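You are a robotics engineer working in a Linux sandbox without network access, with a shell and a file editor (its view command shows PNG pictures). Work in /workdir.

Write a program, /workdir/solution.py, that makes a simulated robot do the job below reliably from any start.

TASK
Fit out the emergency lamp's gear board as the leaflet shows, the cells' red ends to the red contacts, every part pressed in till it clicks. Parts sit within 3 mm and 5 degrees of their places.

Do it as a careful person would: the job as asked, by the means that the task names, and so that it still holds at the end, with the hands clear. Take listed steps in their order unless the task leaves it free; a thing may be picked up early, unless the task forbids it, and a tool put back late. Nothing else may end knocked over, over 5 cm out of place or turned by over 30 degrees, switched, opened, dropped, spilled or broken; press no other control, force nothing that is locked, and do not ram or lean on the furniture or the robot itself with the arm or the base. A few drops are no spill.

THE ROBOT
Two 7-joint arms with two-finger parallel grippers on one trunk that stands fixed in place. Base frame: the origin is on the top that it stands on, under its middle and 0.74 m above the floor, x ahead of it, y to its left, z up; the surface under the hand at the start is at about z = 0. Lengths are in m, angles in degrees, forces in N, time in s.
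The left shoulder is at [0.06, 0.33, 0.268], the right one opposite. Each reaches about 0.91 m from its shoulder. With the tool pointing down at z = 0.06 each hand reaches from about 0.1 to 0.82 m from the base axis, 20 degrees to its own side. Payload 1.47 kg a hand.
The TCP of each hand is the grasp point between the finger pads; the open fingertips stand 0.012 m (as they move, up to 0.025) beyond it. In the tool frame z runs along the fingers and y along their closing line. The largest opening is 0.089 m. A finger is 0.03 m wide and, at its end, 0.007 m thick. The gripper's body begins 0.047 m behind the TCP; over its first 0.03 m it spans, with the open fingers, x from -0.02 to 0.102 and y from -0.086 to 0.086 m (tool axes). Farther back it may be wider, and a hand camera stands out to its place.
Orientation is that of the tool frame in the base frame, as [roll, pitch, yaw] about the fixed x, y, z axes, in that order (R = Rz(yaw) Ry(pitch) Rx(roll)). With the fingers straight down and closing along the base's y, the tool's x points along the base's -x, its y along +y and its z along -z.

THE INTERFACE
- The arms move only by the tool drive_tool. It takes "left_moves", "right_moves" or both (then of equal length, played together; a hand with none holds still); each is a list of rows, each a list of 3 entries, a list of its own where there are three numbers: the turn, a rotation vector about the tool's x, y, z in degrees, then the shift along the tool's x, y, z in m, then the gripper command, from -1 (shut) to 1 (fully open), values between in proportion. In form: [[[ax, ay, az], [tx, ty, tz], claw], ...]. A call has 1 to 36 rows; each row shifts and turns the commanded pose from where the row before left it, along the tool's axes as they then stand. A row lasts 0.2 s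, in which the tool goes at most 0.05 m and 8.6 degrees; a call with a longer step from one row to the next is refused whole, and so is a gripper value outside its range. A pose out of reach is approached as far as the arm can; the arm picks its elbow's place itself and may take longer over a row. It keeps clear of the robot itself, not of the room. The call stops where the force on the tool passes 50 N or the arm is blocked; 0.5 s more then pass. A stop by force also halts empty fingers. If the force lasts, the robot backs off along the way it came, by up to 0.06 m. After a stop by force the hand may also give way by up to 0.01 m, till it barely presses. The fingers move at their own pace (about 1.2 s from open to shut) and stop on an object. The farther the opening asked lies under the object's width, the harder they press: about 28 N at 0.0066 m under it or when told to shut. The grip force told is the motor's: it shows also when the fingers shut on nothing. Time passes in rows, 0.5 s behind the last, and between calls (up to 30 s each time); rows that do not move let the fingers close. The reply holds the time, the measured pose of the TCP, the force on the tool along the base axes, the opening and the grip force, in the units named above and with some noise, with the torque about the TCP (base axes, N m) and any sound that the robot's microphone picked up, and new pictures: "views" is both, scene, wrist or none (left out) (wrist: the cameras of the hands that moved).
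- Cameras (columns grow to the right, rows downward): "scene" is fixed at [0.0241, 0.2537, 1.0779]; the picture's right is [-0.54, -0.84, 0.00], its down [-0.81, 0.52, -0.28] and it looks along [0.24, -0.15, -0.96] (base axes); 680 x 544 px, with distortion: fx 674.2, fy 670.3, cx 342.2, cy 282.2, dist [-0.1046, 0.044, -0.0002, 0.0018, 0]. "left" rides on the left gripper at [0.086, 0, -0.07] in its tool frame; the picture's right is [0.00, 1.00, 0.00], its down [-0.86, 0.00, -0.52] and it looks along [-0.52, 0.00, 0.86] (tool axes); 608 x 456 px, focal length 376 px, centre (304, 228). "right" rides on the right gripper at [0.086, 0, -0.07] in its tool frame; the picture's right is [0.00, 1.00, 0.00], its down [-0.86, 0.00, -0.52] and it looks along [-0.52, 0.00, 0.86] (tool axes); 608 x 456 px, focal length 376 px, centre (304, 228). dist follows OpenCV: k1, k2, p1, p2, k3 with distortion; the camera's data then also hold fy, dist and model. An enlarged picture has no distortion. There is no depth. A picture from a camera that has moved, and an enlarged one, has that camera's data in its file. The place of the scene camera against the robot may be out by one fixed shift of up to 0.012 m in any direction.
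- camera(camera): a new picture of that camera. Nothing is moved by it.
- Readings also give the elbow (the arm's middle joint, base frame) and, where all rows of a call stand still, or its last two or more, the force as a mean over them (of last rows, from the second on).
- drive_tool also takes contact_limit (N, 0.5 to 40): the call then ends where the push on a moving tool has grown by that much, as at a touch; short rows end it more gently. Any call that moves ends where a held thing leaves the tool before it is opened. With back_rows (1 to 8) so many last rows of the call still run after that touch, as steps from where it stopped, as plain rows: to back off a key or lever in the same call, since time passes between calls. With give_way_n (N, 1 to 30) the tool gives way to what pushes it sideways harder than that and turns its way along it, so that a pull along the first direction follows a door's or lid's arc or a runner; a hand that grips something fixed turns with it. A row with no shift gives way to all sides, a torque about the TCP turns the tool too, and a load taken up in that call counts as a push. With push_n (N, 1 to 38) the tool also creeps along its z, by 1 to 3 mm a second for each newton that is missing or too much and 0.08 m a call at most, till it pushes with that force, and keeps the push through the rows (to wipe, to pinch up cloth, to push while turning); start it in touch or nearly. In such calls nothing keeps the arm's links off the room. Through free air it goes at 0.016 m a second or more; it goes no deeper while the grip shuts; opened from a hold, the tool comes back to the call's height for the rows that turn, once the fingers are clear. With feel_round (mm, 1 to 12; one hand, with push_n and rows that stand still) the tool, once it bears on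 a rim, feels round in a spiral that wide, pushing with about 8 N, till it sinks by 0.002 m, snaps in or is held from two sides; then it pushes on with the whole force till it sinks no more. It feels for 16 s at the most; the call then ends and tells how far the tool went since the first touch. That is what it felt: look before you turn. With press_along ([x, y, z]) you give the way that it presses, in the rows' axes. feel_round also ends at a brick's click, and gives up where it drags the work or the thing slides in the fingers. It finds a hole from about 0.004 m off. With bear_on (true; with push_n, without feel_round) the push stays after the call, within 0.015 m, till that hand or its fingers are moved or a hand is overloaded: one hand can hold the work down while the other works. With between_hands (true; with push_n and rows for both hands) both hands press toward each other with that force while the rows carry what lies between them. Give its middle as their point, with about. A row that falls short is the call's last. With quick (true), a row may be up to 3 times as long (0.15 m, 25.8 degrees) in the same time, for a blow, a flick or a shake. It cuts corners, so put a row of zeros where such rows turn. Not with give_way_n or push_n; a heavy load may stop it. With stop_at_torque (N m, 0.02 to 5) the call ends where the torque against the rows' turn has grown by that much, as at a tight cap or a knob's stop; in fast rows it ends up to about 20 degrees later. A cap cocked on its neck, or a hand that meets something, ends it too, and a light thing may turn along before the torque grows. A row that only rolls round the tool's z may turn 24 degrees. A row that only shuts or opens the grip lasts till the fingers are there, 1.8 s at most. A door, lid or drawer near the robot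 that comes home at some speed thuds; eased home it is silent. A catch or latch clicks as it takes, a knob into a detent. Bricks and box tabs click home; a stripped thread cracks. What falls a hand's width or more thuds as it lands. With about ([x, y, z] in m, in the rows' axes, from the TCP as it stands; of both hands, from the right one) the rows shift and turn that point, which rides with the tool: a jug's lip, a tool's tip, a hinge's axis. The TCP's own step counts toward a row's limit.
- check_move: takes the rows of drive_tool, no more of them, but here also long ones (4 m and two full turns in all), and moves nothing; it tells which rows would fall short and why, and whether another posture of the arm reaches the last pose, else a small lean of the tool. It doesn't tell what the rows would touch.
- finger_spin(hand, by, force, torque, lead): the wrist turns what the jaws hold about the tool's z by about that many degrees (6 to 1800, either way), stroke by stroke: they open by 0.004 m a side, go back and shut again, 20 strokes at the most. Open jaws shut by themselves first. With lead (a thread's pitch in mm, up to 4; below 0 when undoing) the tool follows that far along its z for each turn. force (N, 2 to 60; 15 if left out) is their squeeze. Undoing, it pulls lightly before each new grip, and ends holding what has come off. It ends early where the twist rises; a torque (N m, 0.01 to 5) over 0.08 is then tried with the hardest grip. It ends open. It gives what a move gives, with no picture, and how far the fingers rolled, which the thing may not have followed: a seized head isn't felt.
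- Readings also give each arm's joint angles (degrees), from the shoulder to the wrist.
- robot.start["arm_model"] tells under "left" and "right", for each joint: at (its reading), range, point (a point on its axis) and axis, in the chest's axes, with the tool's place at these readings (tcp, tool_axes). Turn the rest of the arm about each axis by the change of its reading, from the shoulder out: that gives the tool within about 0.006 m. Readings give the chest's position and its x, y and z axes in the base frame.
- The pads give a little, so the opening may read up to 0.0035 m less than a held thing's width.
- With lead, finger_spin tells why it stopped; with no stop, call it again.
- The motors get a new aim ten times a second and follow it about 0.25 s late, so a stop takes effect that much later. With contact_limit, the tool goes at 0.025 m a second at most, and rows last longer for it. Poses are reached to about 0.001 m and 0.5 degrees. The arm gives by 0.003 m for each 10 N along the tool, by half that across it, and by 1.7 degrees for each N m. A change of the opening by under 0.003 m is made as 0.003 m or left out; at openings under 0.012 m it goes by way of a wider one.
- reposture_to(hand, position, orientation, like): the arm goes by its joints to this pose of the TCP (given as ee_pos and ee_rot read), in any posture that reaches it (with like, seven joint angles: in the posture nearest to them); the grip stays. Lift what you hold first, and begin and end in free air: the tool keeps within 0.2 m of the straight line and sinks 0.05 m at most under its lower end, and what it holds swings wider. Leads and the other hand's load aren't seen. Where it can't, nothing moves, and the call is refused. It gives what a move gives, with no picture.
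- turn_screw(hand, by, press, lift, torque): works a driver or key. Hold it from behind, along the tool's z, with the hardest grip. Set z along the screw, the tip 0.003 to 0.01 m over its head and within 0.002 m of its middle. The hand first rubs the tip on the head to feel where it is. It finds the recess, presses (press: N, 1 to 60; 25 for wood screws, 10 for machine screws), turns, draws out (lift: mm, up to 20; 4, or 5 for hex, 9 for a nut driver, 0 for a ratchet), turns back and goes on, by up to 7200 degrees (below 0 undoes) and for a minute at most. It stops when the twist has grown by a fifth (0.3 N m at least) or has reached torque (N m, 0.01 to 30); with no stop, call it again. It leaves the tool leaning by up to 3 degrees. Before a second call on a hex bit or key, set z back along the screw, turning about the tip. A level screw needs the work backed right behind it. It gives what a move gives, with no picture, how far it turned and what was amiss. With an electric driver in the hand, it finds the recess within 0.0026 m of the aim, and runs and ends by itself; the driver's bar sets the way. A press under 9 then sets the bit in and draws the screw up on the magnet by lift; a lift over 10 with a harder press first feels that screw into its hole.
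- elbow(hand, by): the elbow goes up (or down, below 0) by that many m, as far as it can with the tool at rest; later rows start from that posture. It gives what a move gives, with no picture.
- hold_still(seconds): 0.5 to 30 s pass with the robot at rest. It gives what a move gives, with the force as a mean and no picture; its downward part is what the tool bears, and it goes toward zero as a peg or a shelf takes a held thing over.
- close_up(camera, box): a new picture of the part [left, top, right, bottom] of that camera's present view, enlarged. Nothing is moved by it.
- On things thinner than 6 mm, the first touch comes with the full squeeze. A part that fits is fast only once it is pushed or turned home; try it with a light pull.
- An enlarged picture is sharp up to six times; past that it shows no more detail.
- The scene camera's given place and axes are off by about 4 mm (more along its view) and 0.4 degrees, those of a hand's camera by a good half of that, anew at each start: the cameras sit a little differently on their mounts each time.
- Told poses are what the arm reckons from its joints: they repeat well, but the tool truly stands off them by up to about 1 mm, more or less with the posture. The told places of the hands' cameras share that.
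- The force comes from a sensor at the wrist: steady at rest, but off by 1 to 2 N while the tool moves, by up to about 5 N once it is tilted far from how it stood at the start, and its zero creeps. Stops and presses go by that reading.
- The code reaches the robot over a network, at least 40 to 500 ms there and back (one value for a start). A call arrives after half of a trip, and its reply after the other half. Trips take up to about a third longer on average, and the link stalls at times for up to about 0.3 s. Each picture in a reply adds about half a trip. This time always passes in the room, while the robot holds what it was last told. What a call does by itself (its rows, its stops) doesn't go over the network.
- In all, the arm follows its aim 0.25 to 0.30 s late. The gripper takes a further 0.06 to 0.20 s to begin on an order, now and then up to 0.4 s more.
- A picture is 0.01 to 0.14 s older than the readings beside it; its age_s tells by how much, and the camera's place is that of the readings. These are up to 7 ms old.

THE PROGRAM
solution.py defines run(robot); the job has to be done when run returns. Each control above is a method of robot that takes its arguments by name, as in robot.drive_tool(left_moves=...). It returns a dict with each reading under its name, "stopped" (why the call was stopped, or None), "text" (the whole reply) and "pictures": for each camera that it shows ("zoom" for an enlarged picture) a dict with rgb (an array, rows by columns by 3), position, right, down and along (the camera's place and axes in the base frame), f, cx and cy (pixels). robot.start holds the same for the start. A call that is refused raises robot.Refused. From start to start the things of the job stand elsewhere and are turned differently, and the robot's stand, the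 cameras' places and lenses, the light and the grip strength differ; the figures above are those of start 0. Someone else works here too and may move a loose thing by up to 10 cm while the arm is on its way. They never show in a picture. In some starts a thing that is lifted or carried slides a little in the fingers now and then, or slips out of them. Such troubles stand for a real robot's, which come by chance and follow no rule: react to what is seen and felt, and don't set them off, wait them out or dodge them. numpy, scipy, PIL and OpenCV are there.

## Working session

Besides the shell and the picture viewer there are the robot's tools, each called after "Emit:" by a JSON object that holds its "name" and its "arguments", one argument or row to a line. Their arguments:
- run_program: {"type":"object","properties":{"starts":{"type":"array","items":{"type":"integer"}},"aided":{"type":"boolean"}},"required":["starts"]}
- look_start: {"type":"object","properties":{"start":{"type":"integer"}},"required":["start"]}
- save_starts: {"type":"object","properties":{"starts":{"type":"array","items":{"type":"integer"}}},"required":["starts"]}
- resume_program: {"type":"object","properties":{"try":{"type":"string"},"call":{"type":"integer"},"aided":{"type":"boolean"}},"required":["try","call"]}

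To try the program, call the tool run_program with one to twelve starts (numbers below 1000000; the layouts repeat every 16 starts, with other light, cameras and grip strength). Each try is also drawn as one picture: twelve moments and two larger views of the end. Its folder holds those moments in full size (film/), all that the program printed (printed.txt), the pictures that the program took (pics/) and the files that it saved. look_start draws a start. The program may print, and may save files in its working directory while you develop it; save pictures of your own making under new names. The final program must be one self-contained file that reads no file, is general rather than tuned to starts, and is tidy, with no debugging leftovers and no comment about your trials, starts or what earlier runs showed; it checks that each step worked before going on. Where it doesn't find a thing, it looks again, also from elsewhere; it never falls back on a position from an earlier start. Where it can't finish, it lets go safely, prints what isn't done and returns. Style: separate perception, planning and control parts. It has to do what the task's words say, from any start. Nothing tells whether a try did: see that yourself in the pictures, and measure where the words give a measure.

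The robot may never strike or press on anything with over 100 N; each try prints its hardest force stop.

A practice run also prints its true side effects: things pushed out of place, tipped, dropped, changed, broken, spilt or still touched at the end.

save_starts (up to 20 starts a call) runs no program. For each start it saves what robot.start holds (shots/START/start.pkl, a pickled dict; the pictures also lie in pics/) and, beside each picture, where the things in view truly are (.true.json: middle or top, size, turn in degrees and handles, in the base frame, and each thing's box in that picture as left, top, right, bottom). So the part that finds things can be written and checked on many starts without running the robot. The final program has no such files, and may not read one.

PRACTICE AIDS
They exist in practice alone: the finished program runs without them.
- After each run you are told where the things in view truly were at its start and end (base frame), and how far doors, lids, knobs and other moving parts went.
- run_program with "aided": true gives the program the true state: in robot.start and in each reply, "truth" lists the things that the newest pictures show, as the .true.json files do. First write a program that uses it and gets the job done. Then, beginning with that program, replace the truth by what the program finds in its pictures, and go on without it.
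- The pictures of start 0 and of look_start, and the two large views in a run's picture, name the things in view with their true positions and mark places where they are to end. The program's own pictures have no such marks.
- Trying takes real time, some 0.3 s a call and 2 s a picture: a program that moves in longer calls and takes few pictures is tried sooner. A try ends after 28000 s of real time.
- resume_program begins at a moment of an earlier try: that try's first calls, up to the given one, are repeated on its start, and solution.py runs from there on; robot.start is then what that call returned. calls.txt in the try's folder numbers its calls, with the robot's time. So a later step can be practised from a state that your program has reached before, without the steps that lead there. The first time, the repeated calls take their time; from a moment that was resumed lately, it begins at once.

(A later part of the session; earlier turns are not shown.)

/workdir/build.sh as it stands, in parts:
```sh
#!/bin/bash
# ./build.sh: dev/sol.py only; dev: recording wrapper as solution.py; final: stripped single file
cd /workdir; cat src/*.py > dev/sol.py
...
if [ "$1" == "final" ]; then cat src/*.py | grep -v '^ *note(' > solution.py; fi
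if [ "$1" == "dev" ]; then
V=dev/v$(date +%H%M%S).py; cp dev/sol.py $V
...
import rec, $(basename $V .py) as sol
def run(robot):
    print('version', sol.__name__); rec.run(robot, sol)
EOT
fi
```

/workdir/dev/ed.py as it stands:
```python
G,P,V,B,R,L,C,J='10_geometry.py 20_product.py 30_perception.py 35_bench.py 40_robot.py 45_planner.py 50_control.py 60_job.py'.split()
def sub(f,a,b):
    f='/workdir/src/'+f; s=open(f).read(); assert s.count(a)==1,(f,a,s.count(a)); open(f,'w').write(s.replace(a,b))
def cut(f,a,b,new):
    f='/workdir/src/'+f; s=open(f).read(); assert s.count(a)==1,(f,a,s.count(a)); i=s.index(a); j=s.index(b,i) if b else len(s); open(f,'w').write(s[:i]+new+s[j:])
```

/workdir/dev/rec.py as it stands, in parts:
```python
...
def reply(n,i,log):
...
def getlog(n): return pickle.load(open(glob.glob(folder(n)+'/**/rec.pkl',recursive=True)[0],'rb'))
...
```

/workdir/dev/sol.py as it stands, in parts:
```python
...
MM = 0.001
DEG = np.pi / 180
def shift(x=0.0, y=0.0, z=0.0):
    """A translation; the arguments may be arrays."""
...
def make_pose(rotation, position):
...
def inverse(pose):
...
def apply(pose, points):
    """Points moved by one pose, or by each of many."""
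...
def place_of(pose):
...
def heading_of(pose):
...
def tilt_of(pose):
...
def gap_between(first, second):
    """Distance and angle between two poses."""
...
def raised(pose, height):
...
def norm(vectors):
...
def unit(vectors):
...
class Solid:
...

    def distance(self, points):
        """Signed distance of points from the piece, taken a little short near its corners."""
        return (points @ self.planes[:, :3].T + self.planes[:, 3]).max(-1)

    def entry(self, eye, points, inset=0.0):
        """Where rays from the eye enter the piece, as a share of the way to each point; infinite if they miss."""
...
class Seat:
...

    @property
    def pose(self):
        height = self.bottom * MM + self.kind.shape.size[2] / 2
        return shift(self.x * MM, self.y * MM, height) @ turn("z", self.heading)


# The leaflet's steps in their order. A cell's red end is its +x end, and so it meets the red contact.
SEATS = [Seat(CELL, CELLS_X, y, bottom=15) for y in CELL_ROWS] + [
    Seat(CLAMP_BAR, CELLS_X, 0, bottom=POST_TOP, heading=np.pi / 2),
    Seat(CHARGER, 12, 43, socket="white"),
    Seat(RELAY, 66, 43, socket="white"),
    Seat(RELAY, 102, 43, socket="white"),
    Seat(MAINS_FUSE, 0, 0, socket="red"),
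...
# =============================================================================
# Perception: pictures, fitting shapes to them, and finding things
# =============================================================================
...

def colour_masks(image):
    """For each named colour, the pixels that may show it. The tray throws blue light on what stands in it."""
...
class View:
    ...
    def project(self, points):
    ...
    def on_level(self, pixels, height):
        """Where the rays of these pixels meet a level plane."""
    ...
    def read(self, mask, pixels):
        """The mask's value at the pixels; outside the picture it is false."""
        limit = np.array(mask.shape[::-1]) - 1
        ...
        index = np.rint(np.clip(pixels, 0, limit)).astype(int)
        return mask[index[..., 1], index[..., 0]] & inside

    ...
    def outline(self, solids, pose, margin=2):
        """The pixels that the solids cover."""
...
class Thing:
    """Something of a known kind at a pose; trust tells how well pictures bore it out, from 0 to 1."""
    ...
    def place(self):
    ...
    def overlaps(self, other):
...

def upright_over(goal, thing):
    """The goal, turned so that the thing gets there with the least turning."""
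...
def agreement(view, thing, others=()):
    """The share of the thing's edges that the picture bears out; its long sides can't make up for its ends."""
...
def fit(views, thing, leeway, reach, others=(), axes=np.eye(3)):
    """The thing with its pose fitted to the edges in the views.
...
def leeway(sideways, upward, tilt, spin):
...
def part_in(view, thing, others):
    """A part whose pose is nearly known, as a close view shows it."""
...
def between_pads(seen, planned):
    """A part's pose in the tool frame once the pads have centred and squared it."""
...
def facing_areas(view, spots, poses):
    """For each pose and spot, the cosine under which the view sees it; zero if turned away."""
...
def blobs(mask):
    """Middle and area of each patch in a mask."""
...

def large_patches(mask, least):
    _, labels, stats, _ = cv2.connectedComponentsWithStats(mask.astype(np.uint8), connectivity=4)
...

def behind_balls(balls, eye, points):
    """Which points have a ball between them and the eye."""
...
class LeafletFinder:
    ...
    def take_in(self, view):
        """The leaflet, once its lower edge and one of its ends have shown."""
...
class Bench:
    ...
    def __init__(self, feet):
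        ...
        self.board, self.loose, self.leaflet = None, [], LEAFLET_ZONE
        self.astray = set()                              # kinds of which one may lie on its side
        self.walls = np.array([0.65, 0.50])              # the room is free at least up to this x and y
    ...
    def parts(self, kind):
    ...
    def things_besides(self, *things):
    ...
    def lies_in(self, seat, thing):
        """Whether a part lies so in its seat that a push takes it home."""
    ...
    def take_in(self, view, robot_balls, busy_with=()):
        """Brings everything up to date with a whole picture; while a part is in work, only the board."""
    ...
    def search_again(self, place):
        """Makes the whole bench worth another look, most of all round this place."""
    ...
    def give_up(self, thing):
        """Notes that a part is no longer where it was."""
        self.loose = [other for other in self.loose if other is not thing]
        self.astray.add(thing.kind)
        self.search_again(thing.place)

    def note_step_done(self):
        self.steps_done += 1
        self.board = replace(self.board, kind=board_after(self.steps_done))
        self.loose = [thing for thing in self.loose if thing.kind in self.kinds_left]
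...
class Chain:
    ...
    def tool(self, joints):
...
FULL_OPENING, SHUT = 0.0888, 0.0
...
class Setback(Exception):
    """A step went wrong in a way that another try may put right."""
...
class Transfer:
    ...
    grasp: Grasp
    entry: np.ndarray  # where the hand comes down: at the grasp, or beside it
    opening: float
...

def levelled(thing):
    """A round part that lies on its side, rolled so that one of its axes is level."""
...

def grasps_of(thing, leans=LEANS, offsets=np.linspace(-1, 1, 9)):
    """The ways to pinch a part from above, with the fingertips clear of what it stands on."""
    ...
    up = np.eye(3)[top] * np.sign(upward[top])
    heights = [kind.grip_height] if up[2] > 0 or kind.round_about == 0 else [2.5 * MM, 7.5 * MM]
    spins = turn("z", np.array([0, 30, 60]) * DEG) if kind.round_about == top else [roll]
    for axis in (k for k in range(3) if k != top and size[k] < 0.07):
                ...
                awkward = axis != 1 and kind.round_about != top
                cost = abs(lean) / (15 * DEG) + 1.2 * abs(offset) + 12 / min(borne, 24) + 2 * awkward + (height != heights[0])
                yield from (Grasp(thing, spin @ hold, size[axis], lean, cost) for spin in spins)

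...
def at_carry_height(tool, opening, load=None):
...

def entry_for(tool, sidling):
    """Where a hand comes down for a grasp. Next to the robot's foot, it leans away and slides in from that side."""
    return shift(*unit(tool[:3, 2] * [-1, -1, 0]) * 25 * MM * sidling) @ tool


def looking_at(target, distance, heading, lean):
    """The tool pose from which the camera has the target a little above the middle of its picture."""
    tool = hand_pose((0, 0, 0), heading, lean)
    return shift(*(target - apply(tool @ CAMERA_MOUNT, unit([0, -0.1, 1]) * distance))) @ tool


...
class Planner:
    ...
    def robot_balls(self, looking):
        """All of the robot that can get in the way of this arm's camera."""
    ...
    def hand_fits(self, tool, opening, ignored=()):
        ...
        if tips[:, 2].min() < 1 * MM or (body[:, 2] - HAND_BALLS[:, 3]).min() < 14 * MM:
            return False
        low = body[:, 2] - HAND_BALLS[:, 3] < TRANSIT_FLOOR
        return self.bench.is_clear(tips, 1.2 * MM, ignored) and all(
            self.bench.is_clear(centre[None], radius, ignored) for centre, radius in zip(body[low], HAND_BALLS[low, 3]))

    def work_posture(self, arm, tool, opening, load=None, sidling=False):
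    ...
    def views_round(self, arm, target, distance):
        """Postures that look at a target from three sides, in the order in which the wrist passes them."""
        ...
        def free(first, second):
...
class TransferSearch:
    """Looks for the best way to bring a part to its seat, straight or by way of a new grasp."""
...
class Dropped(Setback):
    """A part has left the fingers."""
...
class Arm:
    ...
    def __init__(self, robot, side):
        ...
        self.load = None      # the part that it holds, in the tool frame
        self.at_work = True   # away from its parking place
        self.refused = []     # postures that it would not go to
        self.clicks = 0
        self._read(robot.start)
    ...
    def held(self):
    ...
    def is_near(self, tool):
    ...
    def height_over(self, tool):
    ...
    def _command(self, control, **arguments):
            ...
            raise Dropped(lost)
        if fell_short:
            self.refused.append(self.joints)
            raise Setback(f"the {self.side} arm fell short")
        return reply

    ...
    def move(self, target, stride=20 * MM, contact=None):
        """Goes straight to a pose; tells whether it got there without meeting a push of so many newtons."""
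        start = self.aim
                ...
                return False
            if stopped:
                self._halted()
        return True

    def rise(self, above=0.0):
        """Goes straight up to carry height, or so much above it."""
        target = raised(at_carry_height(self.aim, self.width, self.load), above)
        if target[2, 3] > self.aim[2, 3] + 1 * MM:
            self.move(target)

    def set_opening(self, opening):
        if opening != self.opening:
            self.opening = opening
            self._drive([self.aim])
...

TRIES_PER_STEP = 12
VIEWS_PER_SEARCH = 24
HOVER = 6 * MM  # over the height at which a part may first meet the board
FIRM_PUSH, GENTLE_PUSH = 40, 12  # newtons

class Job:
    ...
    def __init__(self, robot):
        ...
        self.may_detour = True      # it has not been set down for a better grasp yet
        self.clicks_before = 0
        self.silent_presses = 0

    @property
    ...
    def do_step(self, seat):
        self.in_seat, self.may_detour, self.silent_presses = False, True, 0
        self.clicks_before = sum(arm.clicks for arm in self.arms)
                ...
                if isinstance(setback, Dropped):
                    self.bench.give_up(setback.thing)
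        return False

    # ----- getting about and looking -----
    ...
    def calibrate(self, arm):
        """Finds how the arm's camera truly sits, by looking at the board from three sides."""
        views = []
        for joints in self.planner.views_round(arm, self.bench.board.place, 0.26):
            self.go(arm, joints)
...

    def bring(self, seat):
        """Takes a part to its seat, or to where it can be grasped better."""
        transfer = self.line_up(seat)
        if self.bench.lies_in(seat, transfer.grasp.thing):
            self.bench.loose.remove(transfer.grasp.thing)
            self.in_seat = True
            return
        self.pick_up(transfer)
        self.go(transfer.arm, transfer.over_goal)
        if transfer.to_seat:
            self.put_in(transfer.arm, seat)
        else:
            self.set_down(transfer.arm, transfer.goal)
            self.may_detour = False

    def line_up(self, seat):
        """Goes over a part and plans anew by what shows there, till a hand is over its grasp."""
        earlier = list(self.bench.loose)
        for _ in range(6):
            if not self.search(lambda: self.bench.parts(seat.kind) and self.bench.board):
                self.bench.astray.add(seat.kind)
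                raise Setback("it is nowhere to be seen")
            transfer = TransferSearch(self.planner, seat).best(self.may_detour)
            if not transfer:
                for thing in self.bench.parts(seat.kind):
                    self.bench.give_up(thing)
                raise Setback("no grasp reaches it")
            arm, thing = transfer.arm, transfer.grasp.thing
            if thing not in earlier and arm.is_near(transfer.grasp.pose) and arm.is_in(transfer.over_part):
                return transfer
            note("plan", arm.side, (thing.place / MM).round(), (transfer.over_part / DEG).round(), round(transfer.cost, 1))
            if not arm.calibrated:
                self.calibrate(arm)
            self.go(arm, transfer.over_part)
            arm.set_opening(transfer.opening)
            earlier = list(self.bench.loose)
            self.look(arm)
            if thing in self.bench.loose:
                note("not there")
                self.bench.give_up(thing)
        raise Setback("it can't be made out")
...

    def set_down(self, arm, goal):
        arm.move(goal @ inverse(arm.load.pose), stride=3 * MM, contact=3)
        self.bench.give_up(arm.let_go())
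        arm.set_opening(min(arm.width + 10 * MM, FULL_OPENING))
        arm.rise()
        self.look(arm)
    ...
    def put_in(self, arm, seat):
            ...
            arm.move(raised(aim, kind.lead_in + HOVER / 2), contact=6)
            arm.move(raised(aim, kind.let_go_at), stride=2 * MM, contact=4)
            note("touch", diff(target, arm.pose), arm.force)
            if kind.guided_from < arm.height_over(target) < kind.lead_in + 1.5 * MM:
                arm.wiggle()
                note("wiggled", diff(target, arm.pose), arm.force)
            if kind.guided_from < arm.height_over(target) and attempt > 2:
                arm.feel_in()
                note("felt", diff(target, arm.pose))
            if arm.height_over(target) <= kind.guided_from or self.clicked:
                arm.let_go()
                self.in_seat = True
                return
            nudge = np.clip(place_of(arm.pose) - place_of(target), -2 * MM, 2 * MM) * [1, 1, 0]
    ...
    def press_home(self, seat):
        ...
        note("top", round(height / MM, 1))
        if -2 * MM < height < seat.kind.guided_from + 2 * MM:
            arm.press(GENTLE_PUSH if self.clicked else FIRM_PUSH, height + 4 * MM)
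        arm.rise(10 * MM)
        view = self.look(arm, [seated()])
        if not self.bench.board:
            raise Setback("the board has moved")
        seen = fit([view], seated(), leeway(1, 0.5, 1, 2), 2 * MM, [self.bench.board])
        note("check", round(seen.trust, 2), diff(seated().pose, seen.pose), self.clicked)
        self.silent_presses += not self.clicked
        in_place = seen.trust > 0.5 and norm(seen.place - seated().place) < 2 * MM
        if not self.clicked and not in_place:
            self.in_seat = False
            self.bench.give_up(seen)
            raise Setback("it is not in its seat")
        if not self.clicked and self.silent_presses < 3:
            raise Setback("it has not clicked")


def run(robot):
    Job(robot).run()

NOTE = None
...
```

View /workdir/runs/023_start7/film.png

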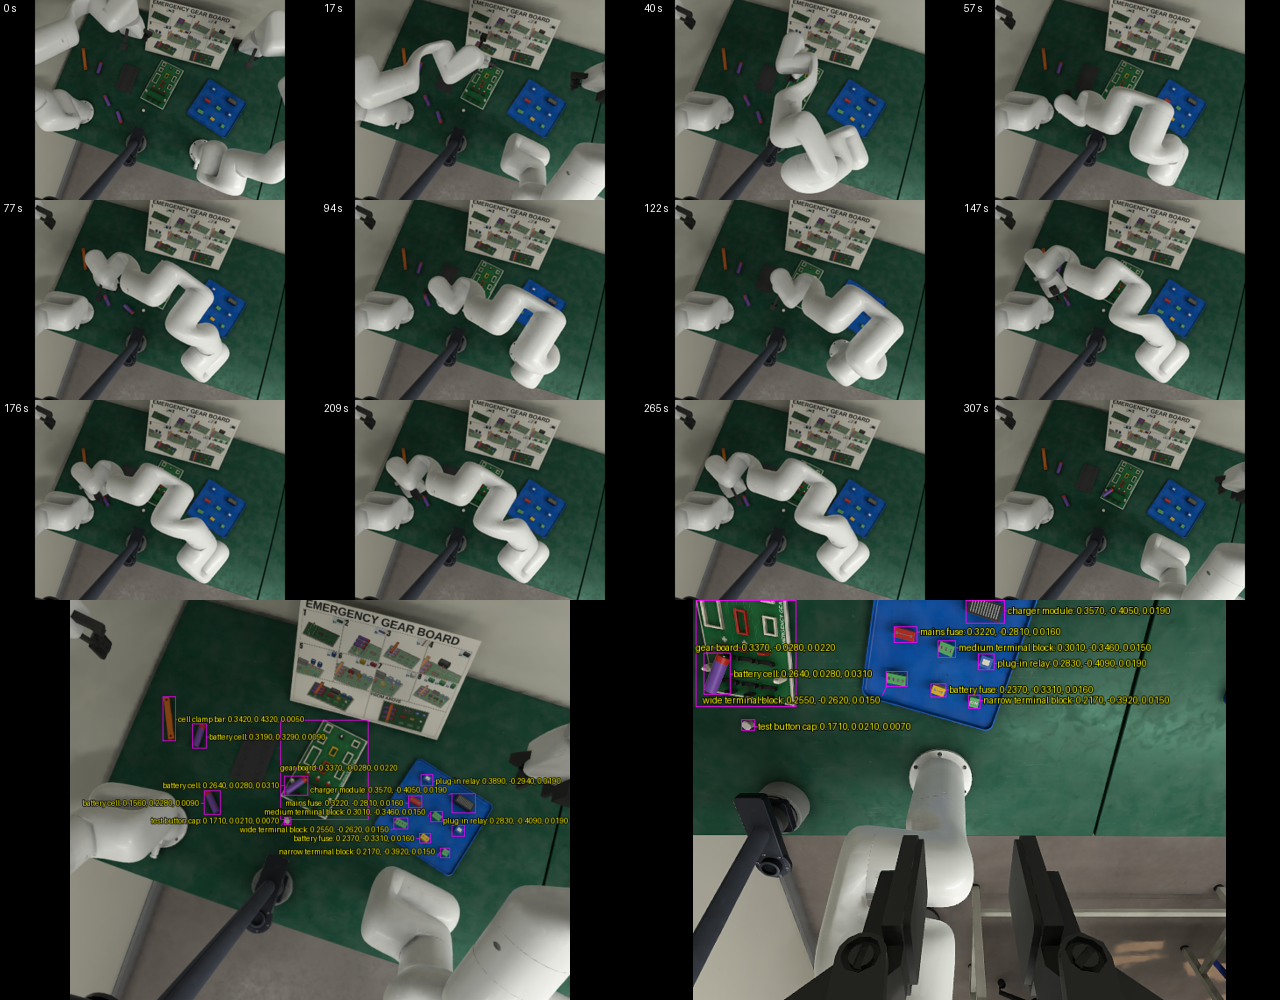

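```bash
cd /workdir/dev && cat > e1.py <<'EOF'
from ed import *
# ---- planner
cut(L,'def entry_for(tool, sidling):','def looking_at','''def entry_for(tool, sidling):
    """Where a hand comes down before it slides to its grasp between the pads' planes.

    Next to the robot's foot it leans away and sidles in from that side.
    """
    way = tool[:3, 2] * [-1, -1, 0] if sidling else [0, 0, 1] - tool[2, 1] * tool[:3, 1]
    return shift(*unit(way) * 25 * MM) @ tool


''')
sub(L,"entry: np.ndarray  # where the hand comes down: at the grasp, or beside it","entry: np.ndarray  # where the hand comes down before it slides to the grasp")
sub(L,'''    heights = [kind.grip_height] if up[2] > 0 or kind.round_about == 0 else [2.5 * MM, 7.5 * MM]
''','''    heights = [kind.grip_height if up[2] > 0 or kind.round_about == 0 else 2.5 * MM]
    if up[2] < 1 and kind.round_about != 0 or thing.is_perched:
        heights += [heights[0] + rise for rise in ((2 * MM,) if kind.round_about == 0 else (5 * MM, 10 * MM))]
''')
sub(L,'''2 * awkward + (height != heights[0])
''','''2 * awkward + heights.index(height)
''')
# ---- perception
sub(V,'''    def distance(self, points):
        return self.kind.shape.distance(apply(inverse(self.pose), points))
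''','''    @property
    def corners(self):
        return apply(self.pose, self.kind.shape.corners)

    @property
    def is_perched(self):
        """Whether it lies on the board or on other things, not flat on the table or in the tray."""
        return self.corners[:, 2].min() > 8 * MM or np.abs(levelled(self)[2, :3]).max() < np.cos(10 * DEG)

    def distance(self, points):
        return self.kind.shape.distance(apply(inverse(self.pose), points))
''')
s=open('/workdir/src/'+L).read(); i=s.index('def levelled(thing):'); j=s.index('def grasps_of'); lev=s[i:j]
sub(L,lev,'')
sub(V,'def upright_over(goal, thing):',lev+'def upright_over(goal, thing):')
open('/workdir/src/33_fallen.py','w').write('''class Evidence:
    """What a view says for and against a part's colours, once the known things are accounted for."""

    def __init__(self, view, kind, others):
        self.view, self.heights = view, np.zeros(view.free.shape)
        tints = {"grey": "white", "black": "white", "green": "mint"}
        painted = np.full(view.free.shape, "", "U6")
        for other in others:
            into = inverse(other.pose)
            for solid in other.kind.shape.solids:
                rows, columns = np.nonzero(view.outline([solid], other.pose, 0))
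                ends = apply(into, view.on_level(np.c_[columns, rows], 0.0))
                heights = view.eye[2] * (1 - solid.entry(apply(into, view.eye), ends))
                nearer = heights > self.heights[rows, columns]
                self.heights[rows[nearer], columns[nearer]] = heights[nearer]
                painted[rows[nearer], columns[nearer]] = solid.colour if solid.colour == "green" else tints.get(solid.colour, solid.colour)
        self.votes = {}
        for colour in set(kind.shape.spot_colours):
            known = ndimage.binary_dilation(painted == tints.get(colour, colour), iterations=3)
            own = view.masks[colour] & view.free
            known |= large_patches(own & ~known, 15000)
            self.votes[colour] = np.where(own, 1.0 * ~known, -1.0) * view.free

    def support(self, kind, poses):
        """For each pose, the share of the part's outline that has its colours, less the share that has others."""
        shape, view = kind.shape, self.view
        every = max(len(shape.spots) // 200, 1)
        spots, colours = shape.spots[::every], shape.spot_colours[::every]
        points = apply(poses, spots[:, 0])
        pixels = view.project(points)
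        areas = facing_areas(view, spots, poses) * (points[..., 2] > view.read(self.heights, pixels) - 1 * MM)
        return sum((areas[:, colours == colour] * view.read(votes, pixels[:, colours == colour])).sum(1)
                   for colour, votes in self.votes.items()) / (len(spots) / 4)


def stirred(poses, count, spread, kind, random):
    """For each pose, so many poses round it, of which the first is the pose itself."""
    steps = random.normal(size=(len(poses), count, 6)) * random.uniform(0, spread, (len(poses), count, 1))
    steps[:, 0] = 0
    levers = np.maximum(np.sqrt((kind.shape.size ** 2).sum() - kind.shape.size ** 2) / 3, 8 * MM)
    nudges = shift(*steps.reshape(-1, 6)[:, :3].T)
    nudges[:, :3, :3] = Rotation.from_rotvec(steps.reshape(-1, 6)[:, 3:] / levers).as_matrix()
    return poses[:, None] @ nudges.reshape(len(poses), count, 4, 4)


def locate_fallen(views, kind, place, others):
    """A part that may lie anyhow near this place, from views from several sides, or None."""
    random = np.random.default_rng(0)
    evidence = [Evidence(view, kind, others) for view in views]

    def support(poses):
        sunk = np.maximum(-apply(poses, kind.shape.solids[0].corners)[..., 2].min(-1) - 1 * MM, 0)
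        far = np.maximum(norm(place_of(poses)[:, :2] - place[:2]) - 0.06, 0)
        return np.mean([each.support(kind, poses) for each in evidence], 0) - 30 * sunk - 2 * far

    def climbed(poses, spreads):
        for spread in spreads:
            trials = stirred(poses, 30, spread, kind, random)
            scores = support(trials.reshape(-1, 4, 4)).reshape(len(poses), -1)
            poses = trials[np.arange(len(poses)), scores.argmax(1)]
        order = np.argsort(-scores.max(1))
        return poses[order], scores.max(1)[order]

    starts = []
    for each in evidence:
        for colour, votes in each.votes.items():
            middle = kind.shape.spots[kind.shape.spot_colours == colour, 0].mean(0)
            patches = [(centre, area) for centre, area in blobs(votes > 0)
                       if norm((each.view.on_level(centre, 0.02) - place)[:2]) < 0.14]
            for centre, _ in sorted(patches, key=lambda patch: -patch[1])[:3]:
                poses = shift(*each.view.on_level(np.tile(centre, (400, 1)), random.uniform(0.005, 0.055, 400)).T)
                poses[:, :3, :3] = Rotation.random(400, random_state=random).as_matrix()
                poses = poses @ shift(*-middle)
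                starts += list(poses[np.argsort(-support(poses))[:2]])
    if not starts:
        return None
    poses, _ = climbed(np.array(starts), [5 * MM] * 3)
    poses, _ = climbed(poses[:6], [4 * MM, 3 * MM, 3 * MM, 2 * MM, 2 * MM])
    turns = np.array([make_pose(rotation, (0, 0, 0)) for rotation in Rotation.create_group("O")])
    poses, scores = climbed(poses[0] @ turns, [3 * MM, 3 * MM, 2 * MM, 2 * MM, 1 * MM])
    rivals = []
    for pose in poses[scores > max(scores[0] - 0.2, 0.05)][:14]:
        seen = fit(views, Thing(kind, pose), leeway(3, 3, 8, 8), 2.5 * MM, others)
        trusts = sorted(agreement(view, seen, others) for view in views)
        rivals.append((np.mean(trusts) + 0.5 * support(seen.pose[None])[0] + 0.02 * seen.pose[2, 2], replace(seen, trust=np.mean(trusts[-2:]))))
    note("fallen", scores[0].round(2), [(round(s, 2), round(t.trust, 2), round(tilt_of(t.pose) / DEG)) for s, t in sorted(rivals, key=lambda r: -r[0])[:4]])
    best = max(rivals, key=lambda rival: rival[0], default=(0, None))[1]
    return best if best and best.trust > 0.5 else None


''')
sub(V,'''        """The mask's value at the pixels; outside the picture it is false."""''','''        """The mask's value at the pixels; outside the picture it is zero."""''')
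sub(V,"return mask[index[..., 1], index[..., 0]] & inside","return mask[index[..., 1], index[..., 0]] * inside")
s=open('/workdir/src/'+B).read(); i=s.index('def large_patches'); j=s.index('def behind_balls'); lp=s[i:j]
sub(B,lp,''); sub(V,'def colour_masks(image):',lp+'def colour_masks(image):')
# ---- control
sub(C,'''        self.at_work = True   # away from its parking place
''','''        self.at_work = True   # away from its parking place
        self.way_out = None   # the pose from which it has slid to a grasp
''')
sub(C,'''        if fell_short:
            self.refused.append(self.joints)
            raise Setback(f"the {self.side} arm fell short")
''','''        if fell_short and "contact_limit" not in arguments:
            self.refused.append(self.joints)
            raise Setback(f"the {self.side} arm fell short")
''')
sub(C,'''        """Goes straight to a pose; tells whether it got there without meeting a push of so many newtons."""''','''        """Goes straight toward a pose, till it is there or meets a push of so many newtons."""''')
sub(C,'''                return False
            if stopped:
                self._halted()
        return True
''','''                return
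            if stopped:
                self._halted()

    def slide_to(self, entry, tool):
        """Comes down at the entry and slides on from there to the tool's pose, feeling its way."""
        for target, stride in ((entry, 10 * MM), (tool, 5 * MM)):
            self.move(target, stride, contact=5)
            if gap_between(self.pose, target)[0] > 3 * MM:
                self.way_out = entry if target is tool else None
                raise Setback("the fingers didn't get down to it")
        self.way_out = entry
''')
sub(C,'''        """Goes straight up to carry height, or so much above it."""
''','''        """Goes back the way that it came, and straight up to carry height or so much above it."""
        way_out, self.way_out = self.way_out, None
        if way_out is not None:
            self.move(way_out)
''')
# ---- bench
sub(B,'''        self.astray = set()  ''','''        self.missing = None                              # the part last missed, as it was last known
        self.astray = set()  ''')
sub(B,'''        self.astray.add(thing.kind)
        self.search_again(thing.place)
''','''        self.missing = thing
        self.astray.add(thing.kind)
        self.search_again(thing.place)
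''')
sub(B,'''    def note_step_done(self):
        self.steps_done += 1
''','''    def take_in_fallen(self, views, lost):
        """The part that views from several sides show near where one was lost, or None."""
        fallen = locate_fallen(views, lost.kind, lost.place, self.things_besides())
        if fallen:
            self.loose = [thing for thing in self.loose if not thing.overlaps(fallen)] + [fallen]
        return fallen

    def note_step_done(self):
        self.steps_done += 1
''')
# ---- job
sub(J,"TRIES_PER_STEP = 12","TRIES_PER_STEP = 20")
sub(J,'''        self.clicks_before = 0
        self.silent_presses = 0
''','''        self.lost = None            # it may lie anyhow near this pose
        self.clicks_before = 0
        self.silent_presses = 0
''')
sub(J,'''                    self.bench.give_up(setback.thing)
        return False
''','''                    self.lose(setback.thing)
        return False

    def lose(self, thing):
        """Notes that the present step's part may lie anyhow near where it last was."""
        self.bench.give_up(thing)
        self.lost, self.in_seat, self.may_detour = thing, False, True
''')
cut(J,'    def bring(self, seat):','    def set_down(self','''    def bring(self, seat):
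        """Takes a part to its seat, or to where it can be grasped better."""
        fallen = self.lost and self.find_fallen()
        if fallen and self.bench.lies_in(seat, fallen) and self.silent_presses < MOST_PRESSES:
            self.bench.loose.remove(fallen)
            self.in_seat = True
            return
        transfer = self.line_up(seat, fallen)
        self.pick_up(transfer)
        self.go(transfer.arm, transfer.over_goal)
        if transfer.to_seat:
            self.put_in(transfer.arm, seat)
        else:
            self.set_down(transfer.arm, transfer.goal)
            self.may_detour = False

    def find_fallen(self):
        """Looks from several sides at where the part was lost. Gives the part, or None."""
        lost, target = self.lost, self.lost.place * [1, 1, 0] + [0, 0, 0.02]
        rounds = {arm: self.planner.views_round(arm, target, 0.22) for arm in self.arms}
        arm = max(self.arms, key=lambda arm: len(rounds[arm]) + 0.5 * (arm is self.active))
        self.calibrate(arm)
        views = []
        for joints in rounds[arm]:
            self.go(arm, joints)
            arm.set_opening(FULL_OPENING)
            views.append(self.look(arm, [lost]))
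        if not self.bench.board:
            raise Setback("the board has moved")
        self.lost = None
        fallen = self.bench.take_in_fallen(views, lost) if views else None
        note("found", lost.kind.name, (lost.place / MM).round(), fallen and ((fallen.place / MM).round(1), round(tilt_of(fallen.pose) / DEG), round(fallen.trust, 2)))
        return fallen

    def find_part(self, kind):
        """Searches the bench till a part of this kind is known; failing that, picks a place for a closer look."""
        if not self.search(lambda: self.bench.parts(kind) and self.bench.board):
            missing, self.bench.missing = self.bench.missing, None
            if not missing and self.bench.board:
                missing = Thing(kind, self.bench.board.pose @ shift(self.planner.random.choice([-0.06, 0.06])))
            if missing:
                self.lose(replace(missing, kind=kind))
                self.bench.missing = None
            raise Setback("it is nowhere to be seen")

    def line_up(self, seat, fallen):
        """Goes over a part and plans anew by what shows there, till a hand is over its grasp.

        A fallen part is known better from its several views, so the hand goes for it at once.
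        """
        earlier = list(self.bench.loose)
        for _ in range(6):
            self.find_part(seat.kind)
            things = [fallen] if fallen else self.bench.parts(seat.kind)
            transfer = TransferSearch(self.planner, seat).best(things, self.may_detour)
            if not transfer:
                for thing in things:
                    self.bench.give_up(thing)
                raise Setback("no grasp reaches it")
            arm, thing = transfer.arm, transfer.grasp.thing
            if thing not in earlier and arm.is_near(transfer.entry) and arm.is_in(transfer.over_part):
                return transfer
            note("plan", arm.side, (thing.place / MM).round(), (transfer.over_part / DEG).round(), round(transfer.cost, 1))
            self.calibrate(arm)
            self.go(arm, transfer.over_part)
            arm.set_opening(transfer.opening)
            if fallen:
                return transfer
            earlier = list(self.bench.loose)
            self.look(arm)
            if thing in self.bench.loose:
                note("not there")
                self.bench.give_up(thing)
        raise Setback("it can't be made out")

    def pick_up(self, transfer):
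        arm, grasp, thing = transfer.arm, transfer.grasp, transfer.grasp.thing
        note("pick", arm.side, (thing.place / MM).round(1), round(heading_of(thing.pose) / DEG), round(tilt_of(thing.pose) / DEG), round(thing.trust, 2), "lean", round(grasp.lean / DEG), "cost", round(transfer.cost, 1), transfer.to_seat)
        arm.move(at_carry_height(transfer.entry, transfer.opening))
        arm.set_opening(transfer.opening)
        self.planner.failed_grasps.append(grasp.pose)
        if thing.is_perched:
            self.lost = thing
        self.bench.loose.remove(thing)
        try:
            seen = self.grip(transfer)
        except Setback:
            self.bench.give_up(thing) if self.lost else self.bench.loose.append(thing)
            raise
        self.planner.failed_grasps.pop()
        self.lost = None
        arm.load = replace(seen, pose=between_pads(inverse(arm.pose) @ seen.pose, inverse(grasp.hold)))
        arm.rise()

    def grip(self, transfer):
        """Goes down round the part and shuts the fingers on it. Gives the part as it was seen between them."""
        arm, grasp, thing = transfer.arm, transfer.grasp, transfer.grasp.thing
        arm.slide_to(transfer.entry, grasp.pose)
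        seen = part_in(arm.look_closely(thing.corners), thing, self.bench.things_besides(thing))
        if seen.trust < 0.45 or (np.abs((seen.place - thing.place) @ arm.pose[:3, :3]) > np.array([6, 3, 4]) * MM).any():
            raise Setback("it is not between the fingers")
        arm.set_opening(SHUT)
        if not -4 * MM < arm.width - grasp.width < 1.5 * MM:
            width = arm.width
            arm.set_opening(transfer.opening)
            raise Setback(f"the fingers closed to {width / MM:.1f} mm, not to {grasp.width / MM:.1f} mm")
        return seen

''')
sub(J,'''        views = []
        for joints in self.planner.views_round(arm, self.bench.board.place, 0.26):''','''        if arm.calibrated:
            return
        views = []
        for joints in self.planner.views_round(arm, self.bench.board.place, 0.26):''')
sub(J,"VIEWS_PER_SEARCH = 24\n","VIEWS_PER_SEARCH = 24\nMOST_PRESSES = 3\n")
cut(J,'            arm.move(raised(aim, kind.let_go_at), stride=2 * MM, contact=4)','            if kind.guided_from < arm.height_over(target) and attempt > 2','''            arm.move(raised(aim, kind.let_go_at), stride=2 * MM, contact=4)
            note("touch", diff(target, arm.pose), arm.force)
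            if arm.height_over(target) > kind.lead_in + 4 * MM:
                self.lost = Thing(kind, self.bench.board.pose @ seat.pose)
                raise Setback("something lies in its way")
            if kind.guided_from < arm.height_over(target) < kind.lead_in + 1.5 * MM:
                arm.wiggle()
                note("wiggled", diff(target, arm.pose), arm.force)
            if kind.guided_from < arm.height_over(target) < kind.guided_from + 1.5 * MM:
                arm.move(raised(arm.aim, kind.let_go_at - arm.height_over(target)), stride=1 * MM, contact=6)
                note("on", diff(target, arm.pose), arm.force)
''')
cut(J,'        if -2 * MM < height < seat.kind.guided_from + 2 * MM:','def run(robot):','''        if -2 * MM < height < seat.kind.guided_from + 2 * MM:
            arm.press(GENTLE_PUSH if self.clicked else FIRM_PUSH, height + 4 * MM)
        height = arm.height_over(tool)
        arm.rise(10 * MM)
        view = self.look(arm, [seated()])
        if not self.bench.board:
            raise Setback("the board has moved")
        seen = fit([view], seated(), leeway(1, 0.5, 1, 2), 2 * MM, [self.bench.board])
        note("check", round(seen.trust, 2), diff(seated().pose, seen.pose), round(height / MM, 1), self.clicked)
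        if self.clicked:
            return
        self.silent_presses += 1
        in_place = seen.trust > 0.6 and norm(seen.place - seated().place) < 2 * MM
        if not in_place or self.silent_presses >= MOST_PRESSES and abs(height) > 1 * MM:
            self.lose(seated())
            raise Setback("it is not in its seat")
        if self.silent_presses < MOST_PRESSES:
            raise Setback("it has not clicked")


''')
sub(J,"self.in_seat, self.may_detour, self.silent_presses = False, True, 0","self.in_seat, self.may_detour, self.lost, self.silent_presses = False, True, None, 0")
sub(J,'''                arm.let_go()
                self.in_seat = True
''','''                arm.let_go()
                self.in_seat, self.silent_presses = True, 0
''')
EOF
python e1.py && cat > sab.py <<'EOF'
"""dev only: lets parts fall at random places, to practise finding and fetching them again"""
import numpy as np, rec
def install(sol, robot, p=0.75, most=1):
    rnd=np.random.default_rng(int(abs(robot.start['left_ee_pos'][0])*1e4+abs(robot.start['right_ee_pos'][1])*1e7)); count={}
    def drop(arm, way):
        pose=arm.held; w=arm.width
        arm.load=None; arm.opening=w+0.006
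        arm._drive([sol.shift(*way*(k+1))@arm.aim for k in range(3)])
        arm.rise(); arm.set_opening(0.0)
        sol.note("SAB dropped", pose.kind.name, (pose.place*1000).round())
        raise sol.Dropped(pose)
    def due(job,share):
        k=job.bench.steps_done
        if count.get(k,0)<most and rnd.random()<p*share: count[k]=count.get(k,0)+1; return True
    def way(): a=rnd.uniform(0,6.28); return np.array([np.cos(a),np.sin(a),0])*rnd.uniform(0,0.02)
    put_in, pick_up = sol.Job.put_in, sol.Job.pick_up
    def new_pick(job, transfer):
        pick_up(job, transfer)
        if due(job,0.3):
            arm=transfer.arm; arm.move(sol.shift(*way()*2)@arm.aim); drop(arm, way())
    def new_put(job, arm, seat):
        if due(job,1):
            if rnd.random()<0.35:
                job.hold_over(arm, seat); arm.move(sol.raised(job.tool_at_seat(arm, seat), rnd.uniform(seat.kind.lead_in+0.006,0.055)), stride=0.005, contact=4); drop(arm, way()*0)
            inward=sol.unit((job.bench.board.place-arm.held.place)*[1,1,0])
            arm.move(sol.shift(*(way()*1.5+inward*rnd.uniform(0,0.03)))@arm.aim); drop(arm, way())
        put_in(job, arm, seat)
    sol.Job.put_in, sol.Job.pick_up = new_put, new_pick
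EOF
cd /workdir && python - <<'EOF'
s=open('build.sh').read()
s=s.replace('if [ "$1" == "dev" ]; then','if [ "$1" == "dev" ] || [ "$1" == "sab" ]; then')
s=s.replace("    print('version', sol.__name__); rec.run(robot, sol)","    print('version', sol.__name__)\n    if '$1' == 'sab':\n        import sab; sab.install(sol, robot)\n    rec.run(robot, sol)")
open('build.sh','w').write(s)
EOF
./build.sh sab && cat solution.py && cd dev && python -c "import sol" && timeout 500 python t8.py 7 4 | cut -c1-200
```

```text
import sys
sys.path.insert(0, '/workdir/dev')
import rec, v032418 as sol
def run(robot):
    print('version', sol.__name__)
    if 'sab' == 'sab':
        import sab; sab.install(sol, robot)
    rec.run(robot, sol)
start 7 0.9 [0.725 0.5  ] True None [('batter', np.float64(0.41))]
  park left 1 0.0
  park right 1 0.0
   cell       right seat True lean    0 gcost 1.7 cost 3.0 op 14 t 1.0 0.0 routes 1 1 [69 57  2 53 -2 70 68] [ 61  -1   1 143   0  38  72] SIDLE [297. 328.  30.] 0.237
   cell       right seat True lean    0 gcost 1.7 cost 3.5 op 14 t 0.6 0.0 routes 1 1 [ 85  12  -1 126   0  42  44] [  53  -12    6  154    2   37 -113] SIDLE [114. 144.  30.] 0.194
   cell       right seat False lean  -15 gcost 3.5 cost 5.5 op 14 t 3.4 0.0 routes 1 1 [ 49  26  28 115   2  35 118] [44 30 11 98  0 66 24] SIDLE [164. 220.  26.] 0.151
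      staged [0.35   0.1    0.0092]
   cell       right seat True lean    0 gcost 0.5 cost 1.1 op 14 t 0.1 0.0 routes 1 1 [ 56  19   0 116   0  45 -64] [ 42  -5  15 147   2  38  66] SIDLE [350. 100.  30.] 0.37
   clamp bar  left  seat True lean    0 gcost 1.1 cost 3.2 op 14 t 0.2 0.0 routes 2 1 [-19 -25   0 165   0  39  10] [ 43  -3  15 145   1  38 -44] SIDLE [322. 421.  28.] 0.278
   charger mo right seat True lean    0 gcost 0.5 cost 1.4 op 14 t 0.1 0.0 routes 1 1 [-13 -18  -1 160   0  38 -88] [  46    9    3  131   -1   41 -120] SIDLE [ 357. -405.   39.] 0.793
   relay      right seat True lean    0 gcost 0.5 cost 1.1 op 14 t 0.1 0.0 routes 1 1 [ 16 -13 -10 156  -4  37 -66] [  43   13    1  124    0   42 -126] SIDLE [ 389. -294.   39.] 0.705
   relay      right seat True lean    0 gcost 0.5 cost 1.5 op 14 t 0.0 0.0 routes 1 1 [-20 -36   1 173   1  43 -92] [  41   17   -1  119    0   44 -130] SIDLE [ 283. -409.   39.] 0.772
   mains fuse right seat True lean    0 gcost 0.5 cost 1.2 op 14 t 0.1 0.0 routes 1 1 [  9 -28   1 168   1  40 -66] [  45    1    3  140    0   39 -122] SIDLE [ 322. -281.   39.] 0.665
   battery fu left  seat True lean    0 gcost 0.5 cost 1.6 op 14 t 0.0 0.0 routes 1 1 [ 75  52   0  61   0  66 -34] [ 49  15  -1 122   0  43  38] SIDLE [ 237. -331.   39.] 0.684
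   button cap left  seat True lean    0 gcost 1.3 cost 2.0 op 14 t 0.2 0.0 routes 1 1 [ 59 -14  12 156   5  37  65] [ 43  21   2 113  -1  46  96] SIDLE [171.  21.  28.] 0.328
   medium ter right seat True lean    0 gcost 0.5 cost 1.3 op 14 t 0.1 0.0 routes 1 1 [ -3 -35  -1 172  -1  43 -72] [  40   -5    4  147    1   38 -127] SIDLE [ 301. -346.   39.] 0.718
   wide termi left  seat True lean    0 gcost 0.5 cost 1.4 op 14 t 0.1 0.0 routes 1 1 [ 73  38  -2  87   1  56 -30] [ 52  19   0 116   0  45  42] SIDLE [ 255. -262.   39.] 0.623
   narrow ter left  seat True lean   15 gcost 1.5 cost 3.3 op 14 t 0.1 0.0 routes 1 2 [ 71  52   7  66   1  49 -27] [ 78  21 -27 120  -2  30  45] SIDLE [ 218. -386.   42.] 0.733
start 4 1.1 [0.73 0.54] True gear board     [342.2  59.9   0.8] yaw -88.3 tilt 0.4 trust 0.74 [('cell', np.float64(0.95)), ('cell', np.float64(0.91)), ('relay', np.float64(0.9)), ('button', np.float64
  park left 1 0.0
  park right 1 0.0
   cell       left  seat True lean    0 gcost 1.7 cost 2.3 op 14 t 0.9 0.0 routes 1 1 [ 15  -3  -5 145   0  38  19] [ 33  -8  -4 151  -1  37 -59] SIDLE [441. 263.  30.] 0.387
   cell       left  seat True lean    0 gcost 1.7 cost 2.3 op 14 t 0.7 0.0 routes 1 1 [ 52 -14  22 156   9  38 -24] [ 36 -19  -1 161   0  38 126] SIDLE [158.  15.  30.] 0.329
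   cell       left  seat True lean    0 gcost 0.5 cost 3.9 op 14 t 0.3 0.5 routes 2 3 [ 72  34 -87 136  45  51 153] [ 37 -11  -3 154  -1  37 126] SIDLE [461. 426.  30.] 0.412
   clamp bar  left  seat True lean    0 gcost 0.5 cost 1.8 op 14 t 0.0 0.0 routes 1 1 [-27 -45  20 176  19  49   4] [ 36 -11  -2 154  -1  37  36] SIDLE [271. 375.  28.] 0.216
   charger mo right seat True lean    0 gcost 0.5 cost 1.4 op 14 t 0.1 0.0 routes 1 1 [  5 -25   1 166   1  39 -72] [ 51  16  -1 120   1  43 -42] SIDLE [ 335. -299.   39.] 0.686
   relay      right seat True lean    0 gcost 0.5 cost 1.1 op 14 t 0.1 0.0 routes 1 1 [ 16 -13  10 155   4  37 -56] [ 45  10   0 129   0  41 -46] SIDLE [ 359. -186.   39.] 0.596
   relay      left  seat True lean    0 gcost 0.5 cost 1.5 op 14 t 0.1 0.0 routes 1 1 [ 73  48  -1  69   1  63 -32] [ 48  15   1 122   0  43 -40] SIDLE [ 261. -308.   39.] 0.669
   mains fuse left  seat True lean    0 gcost 0.5 cost 1.0 op 14 t 0.1 0.0 routes 1 1 [ 65  26   1 106  -1  48 -34] [ 50  -2  -6 144   0  38 -45] SIDLE [ 291. -178.   39.] 0.558
   battery fu left  seat True lean    0 gcost 0.5 cost 1.1 op 14 t 0.0 0.0 routes 1 1 [ 75  30   0  99   0  51 -30] [ 47   4   2 137   0  39 -40] SIDLE [ 210. -234.   39.] 0.584
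   button cap left  seat False lean  -30 gcost 5.0 cost 9.2 op 14 t 15.3 0.0 routes 1 1 [ 13 -34   7 170   1  74  -7] [ 61   6  -3 133  -1  72  -2] SIDLE [151. 311.  32.] 0.094
      staged [0.225 0.075 0.007]
   button cap left  seat True lean    0 gcost 1.3 cost 1.9 op 14 t 0.3 0.0 routes 1 1 [ 62 -19  -6 161  -3  38  -1] [ 50  10   2 129  -1  41  -6] SIDLE [225.  75.  28.] 0.304
   medium ter left  seat True lean    0 gcost 0.5 cost 1.3 op 14 t 0.1 0.0 routes 1 1 [ 70  36  -1  90   1  54 -38] [ 40  -7   9 150   2  37 -42] SIDLE [ 275. -244.   39.] 0.613
   wide termi left  seat True lean    0 gcost 0.5 cost 1.0 op 14 t 0.1 0.0 routes 1 1 [ 73  19  -2 116   1  45 -26] [ 55   0  -2 142   0  38 -36] SIDLE [ 223. -163.   39.] 0.519
   narrow ter left  seat True lean   15 gcost 1.5 cost 3.9 op 14 t 0.3 0.0 routes 1 1 [ 69  31   9 102   2  33 -24] [-16  -1  71 146  23  24 -54] SIDLE [ 195. -290.   42.] 0.634
```

```bash
cd /workdir/dev && cat plib.py | head -50; cat > t20.py <<'EOF'
import rec,sol,time,numpy as np
from sol import *
np.set_printoptions(suppress=True,precision=3)
log=rec.getlog('23.5')
class R: start=rec.reply('23.5',0,log)
job=Job(R); arm=job.arms[1]
idx=[i for i in range(1,20) if isinstance(log[i][2],dict) and 'right' in log[i][2]['pictures']]
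print(idx); views=[]
for i in idx:
    r=rec.reply('23.5',i,log); arm._read(r); v=arm._view(r['pictures']['right']); job.bench.take_in(v,job.planner.robot_balls(arm)); views.append(v)
print([(t.kind.name,t.place) for t in job.bench.loose]); print(r['truth'][:2])
b=job.bench
for t in list(b.loose)[:3]:
    t0=time.time(); f=locate_fallen(views[-4:-1],t.kind,t.place+0.02,b.things_besides(t)); print(t.kind.name,t.place,f and (f.place,f.trust,tilt_of(f.pose)),time.time()-t0)
EOF
python t20.py
```

```text
import pickle,time,sys,json
sys.path.insert(0,'/workdir/dev')
from sol import *
BOARD=board_after(0)
np.set_printoptions(precision=4,suppress=True,linewidth=200)
def tool_of(r,h): return make_pose(Rotation.from_euler('xyz',r[h+'_ee_rot'],degrees=True),r[h+'_ee_pos'])
def mkview(r,h,corr=np.eye(4),key=None):
    p=r['pictures'][key] if key else list(r['pictures'].values())[0]
    v=View(p,r[h+'_ee_pos'],CAMERA_MOUNT@corr); v.rgb=p['rgb']; v.hand=h; v.truth=r.get('truth')
    v.free&=~v.outline(finger_solids(r[h+'_gripper_width']),v.tool,int(max(2,1.5*MM*v.focal/0.11)) if corr[0,3]==0 else 2)
    return v
def load(name,corr=None):
    return [(i,t,mkview(r,h,corr[h] if corr else np.eye(4))) for i,(t,h,r) in enumerate(pickle.load(open('/workdir/data/'+name,'rb'))) if r.get('pictures')]
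def overlay(v,things,sc=1.5,others=(),label=True):
    im=v.rgb[:,:,::-1].copy(); im[~v.free]=im[~v.free]//2+np.uint8([40,0,40])
    im=cv2.resize(im,None,fx=sc,fy=sc,interpolation=cv2.INTER_CUBIC)
    for t in things:
        idx=visible_edges(v,t.kind.shape,t.pose,others)
        if len(idx):
            m,d,_=edge_misfit(v,t.kind.shape,t.pose,idx,1*MM)
            for u,ok in zip((v.project(apply(t.pose,t.kind.shape.edges[idx,0]))+0.5)*sc-0.5,abs(m)<3*d):
                cv2.circle(im,(int(u[0]*16),int(u[1]*16)),12,(0,255,255) if ok else (255,0,255),-1,cv2.LINE_AA,4)
        u=v.project(t.place)*sc
        if label: cv2.putText(im,f'{t.kind.name[:8]} {t.trust:.2f}',(int(u[0])+10,int(u[1])-10),0,0.45,(255,255,255),1)
    return im
def sheet(ims,cols,name='a'):
    ims=list(ims)
    while len(ims)%cols: ims.append(ims[0]*0)
    cv2.imwrite(f'/workdir/pics/{name}.png',np.vstack([np.hstack(ims[i:i+cols]) for i in range(0,len(ims),cols)]))
def desc(t): return f"{t.kind.name[:14]:14s} {(t.place*1000).round(1)} yaw {heading_of(t.pose)/DEG:.1f} tilt {tilt_of(t.pose)/DEG:.1f} trust {t.trust:.2f}"
NAMES={'battery cell':CELL,'cell clamp bar':CLAMP_BAR,'charger module':CHARGER,'plug-in relay':RELAY,'mains fuse':MAINS_FUSE,'battery fuse':BATTERY_FUSE,'test button cap':BUTTON_CAP,'medium terminal block':MEDIUM_BLOCK,'wide terminal block':WIDE_BLOCK,'narrow terminal block':NARROW_BLOCK,'gear board':BOARD}
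def true_things(T):
    out=[]
    for t in T:
        k=NAMES.get(t['name'])
        if k is None: continue
        c=list(t['centre'])
        if k is BOARD: c[2]=0
        out.append(Thing(k,shift(*c)@turn('z',t['yaw']*DEG+(np.pi/2 if k is CLAMP_BAR and t['size'][0]<t['size'][1] else 0)),1))
    return out
def start_views():
    from truths import truth
    for s in range(36):
        r=pickle.load(open(f'/workdir/shots/{s}/start.pkl','rb'))
        for h in SIDES:
            v=mkview(r,h,key=h); v.truth=truth(s); yield f'{s}{h[0]}',v
[9, 12, 15]
[('relay', array([ 0.312, -0.274,  0.02 ])), ('narrow terminal block', array([ 0.174, -0.302,  0.016])), ('button cap', array([0.441, 0.089, 0.007])), ('cell', array([0.417, 0.024, 0.01 ]))]
[{'name': 'gear board', 'centre': [0.258, -0.061, 0.022], 'size': [0.244, 0.136, 0.043], 'yaw': 82.0, 'tilt': 0, 'foot_top_z': [0.0, 0.043]}, {'name': 'charger module', 'centre': [0.334, -0.387, 0.019], 'size': [0.052, 0.024, 0.03], 'yaw': -78.0, 'tilt': 0, 'foot_top_z': [0.004, 0.034]}]
    fallen 0.94 [(np.float64(0.68), np.float64(0.24), 83), (np.float64(0.64), np.float64(0.29), 138), (np.float64(0.64), np.float64(0.27), 98), (np.float64(0.64), np.float64(0.17), 74)]
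relay [ 0.312 -0.274  0.02 ] None 1.5949757099151611
    fallen 0.23 [(np.float64(0.57), np.float64(0.48), 25), (np.float64(0.57), np.float64(0.46), 33), (np.float64(0.55), np.float64(0.45), 3), (np.float64(0.54), np.float64(0.43), 30)]
narrow terminal block [ 0.174 -0.302  0.016] None 0.7002291679382324
    fallen 0.53 [(np.float64(0.77), np.float64(0.5), 1), (np.float64(0.77), np.float64(0.5), 1), (np.float64(0.74), np.float64(0.49), 5), (np.float64(0.74), np.float64(0.5), 105)]
button cap [0.441 0.089 0.007] None 0.5106158256530762
```

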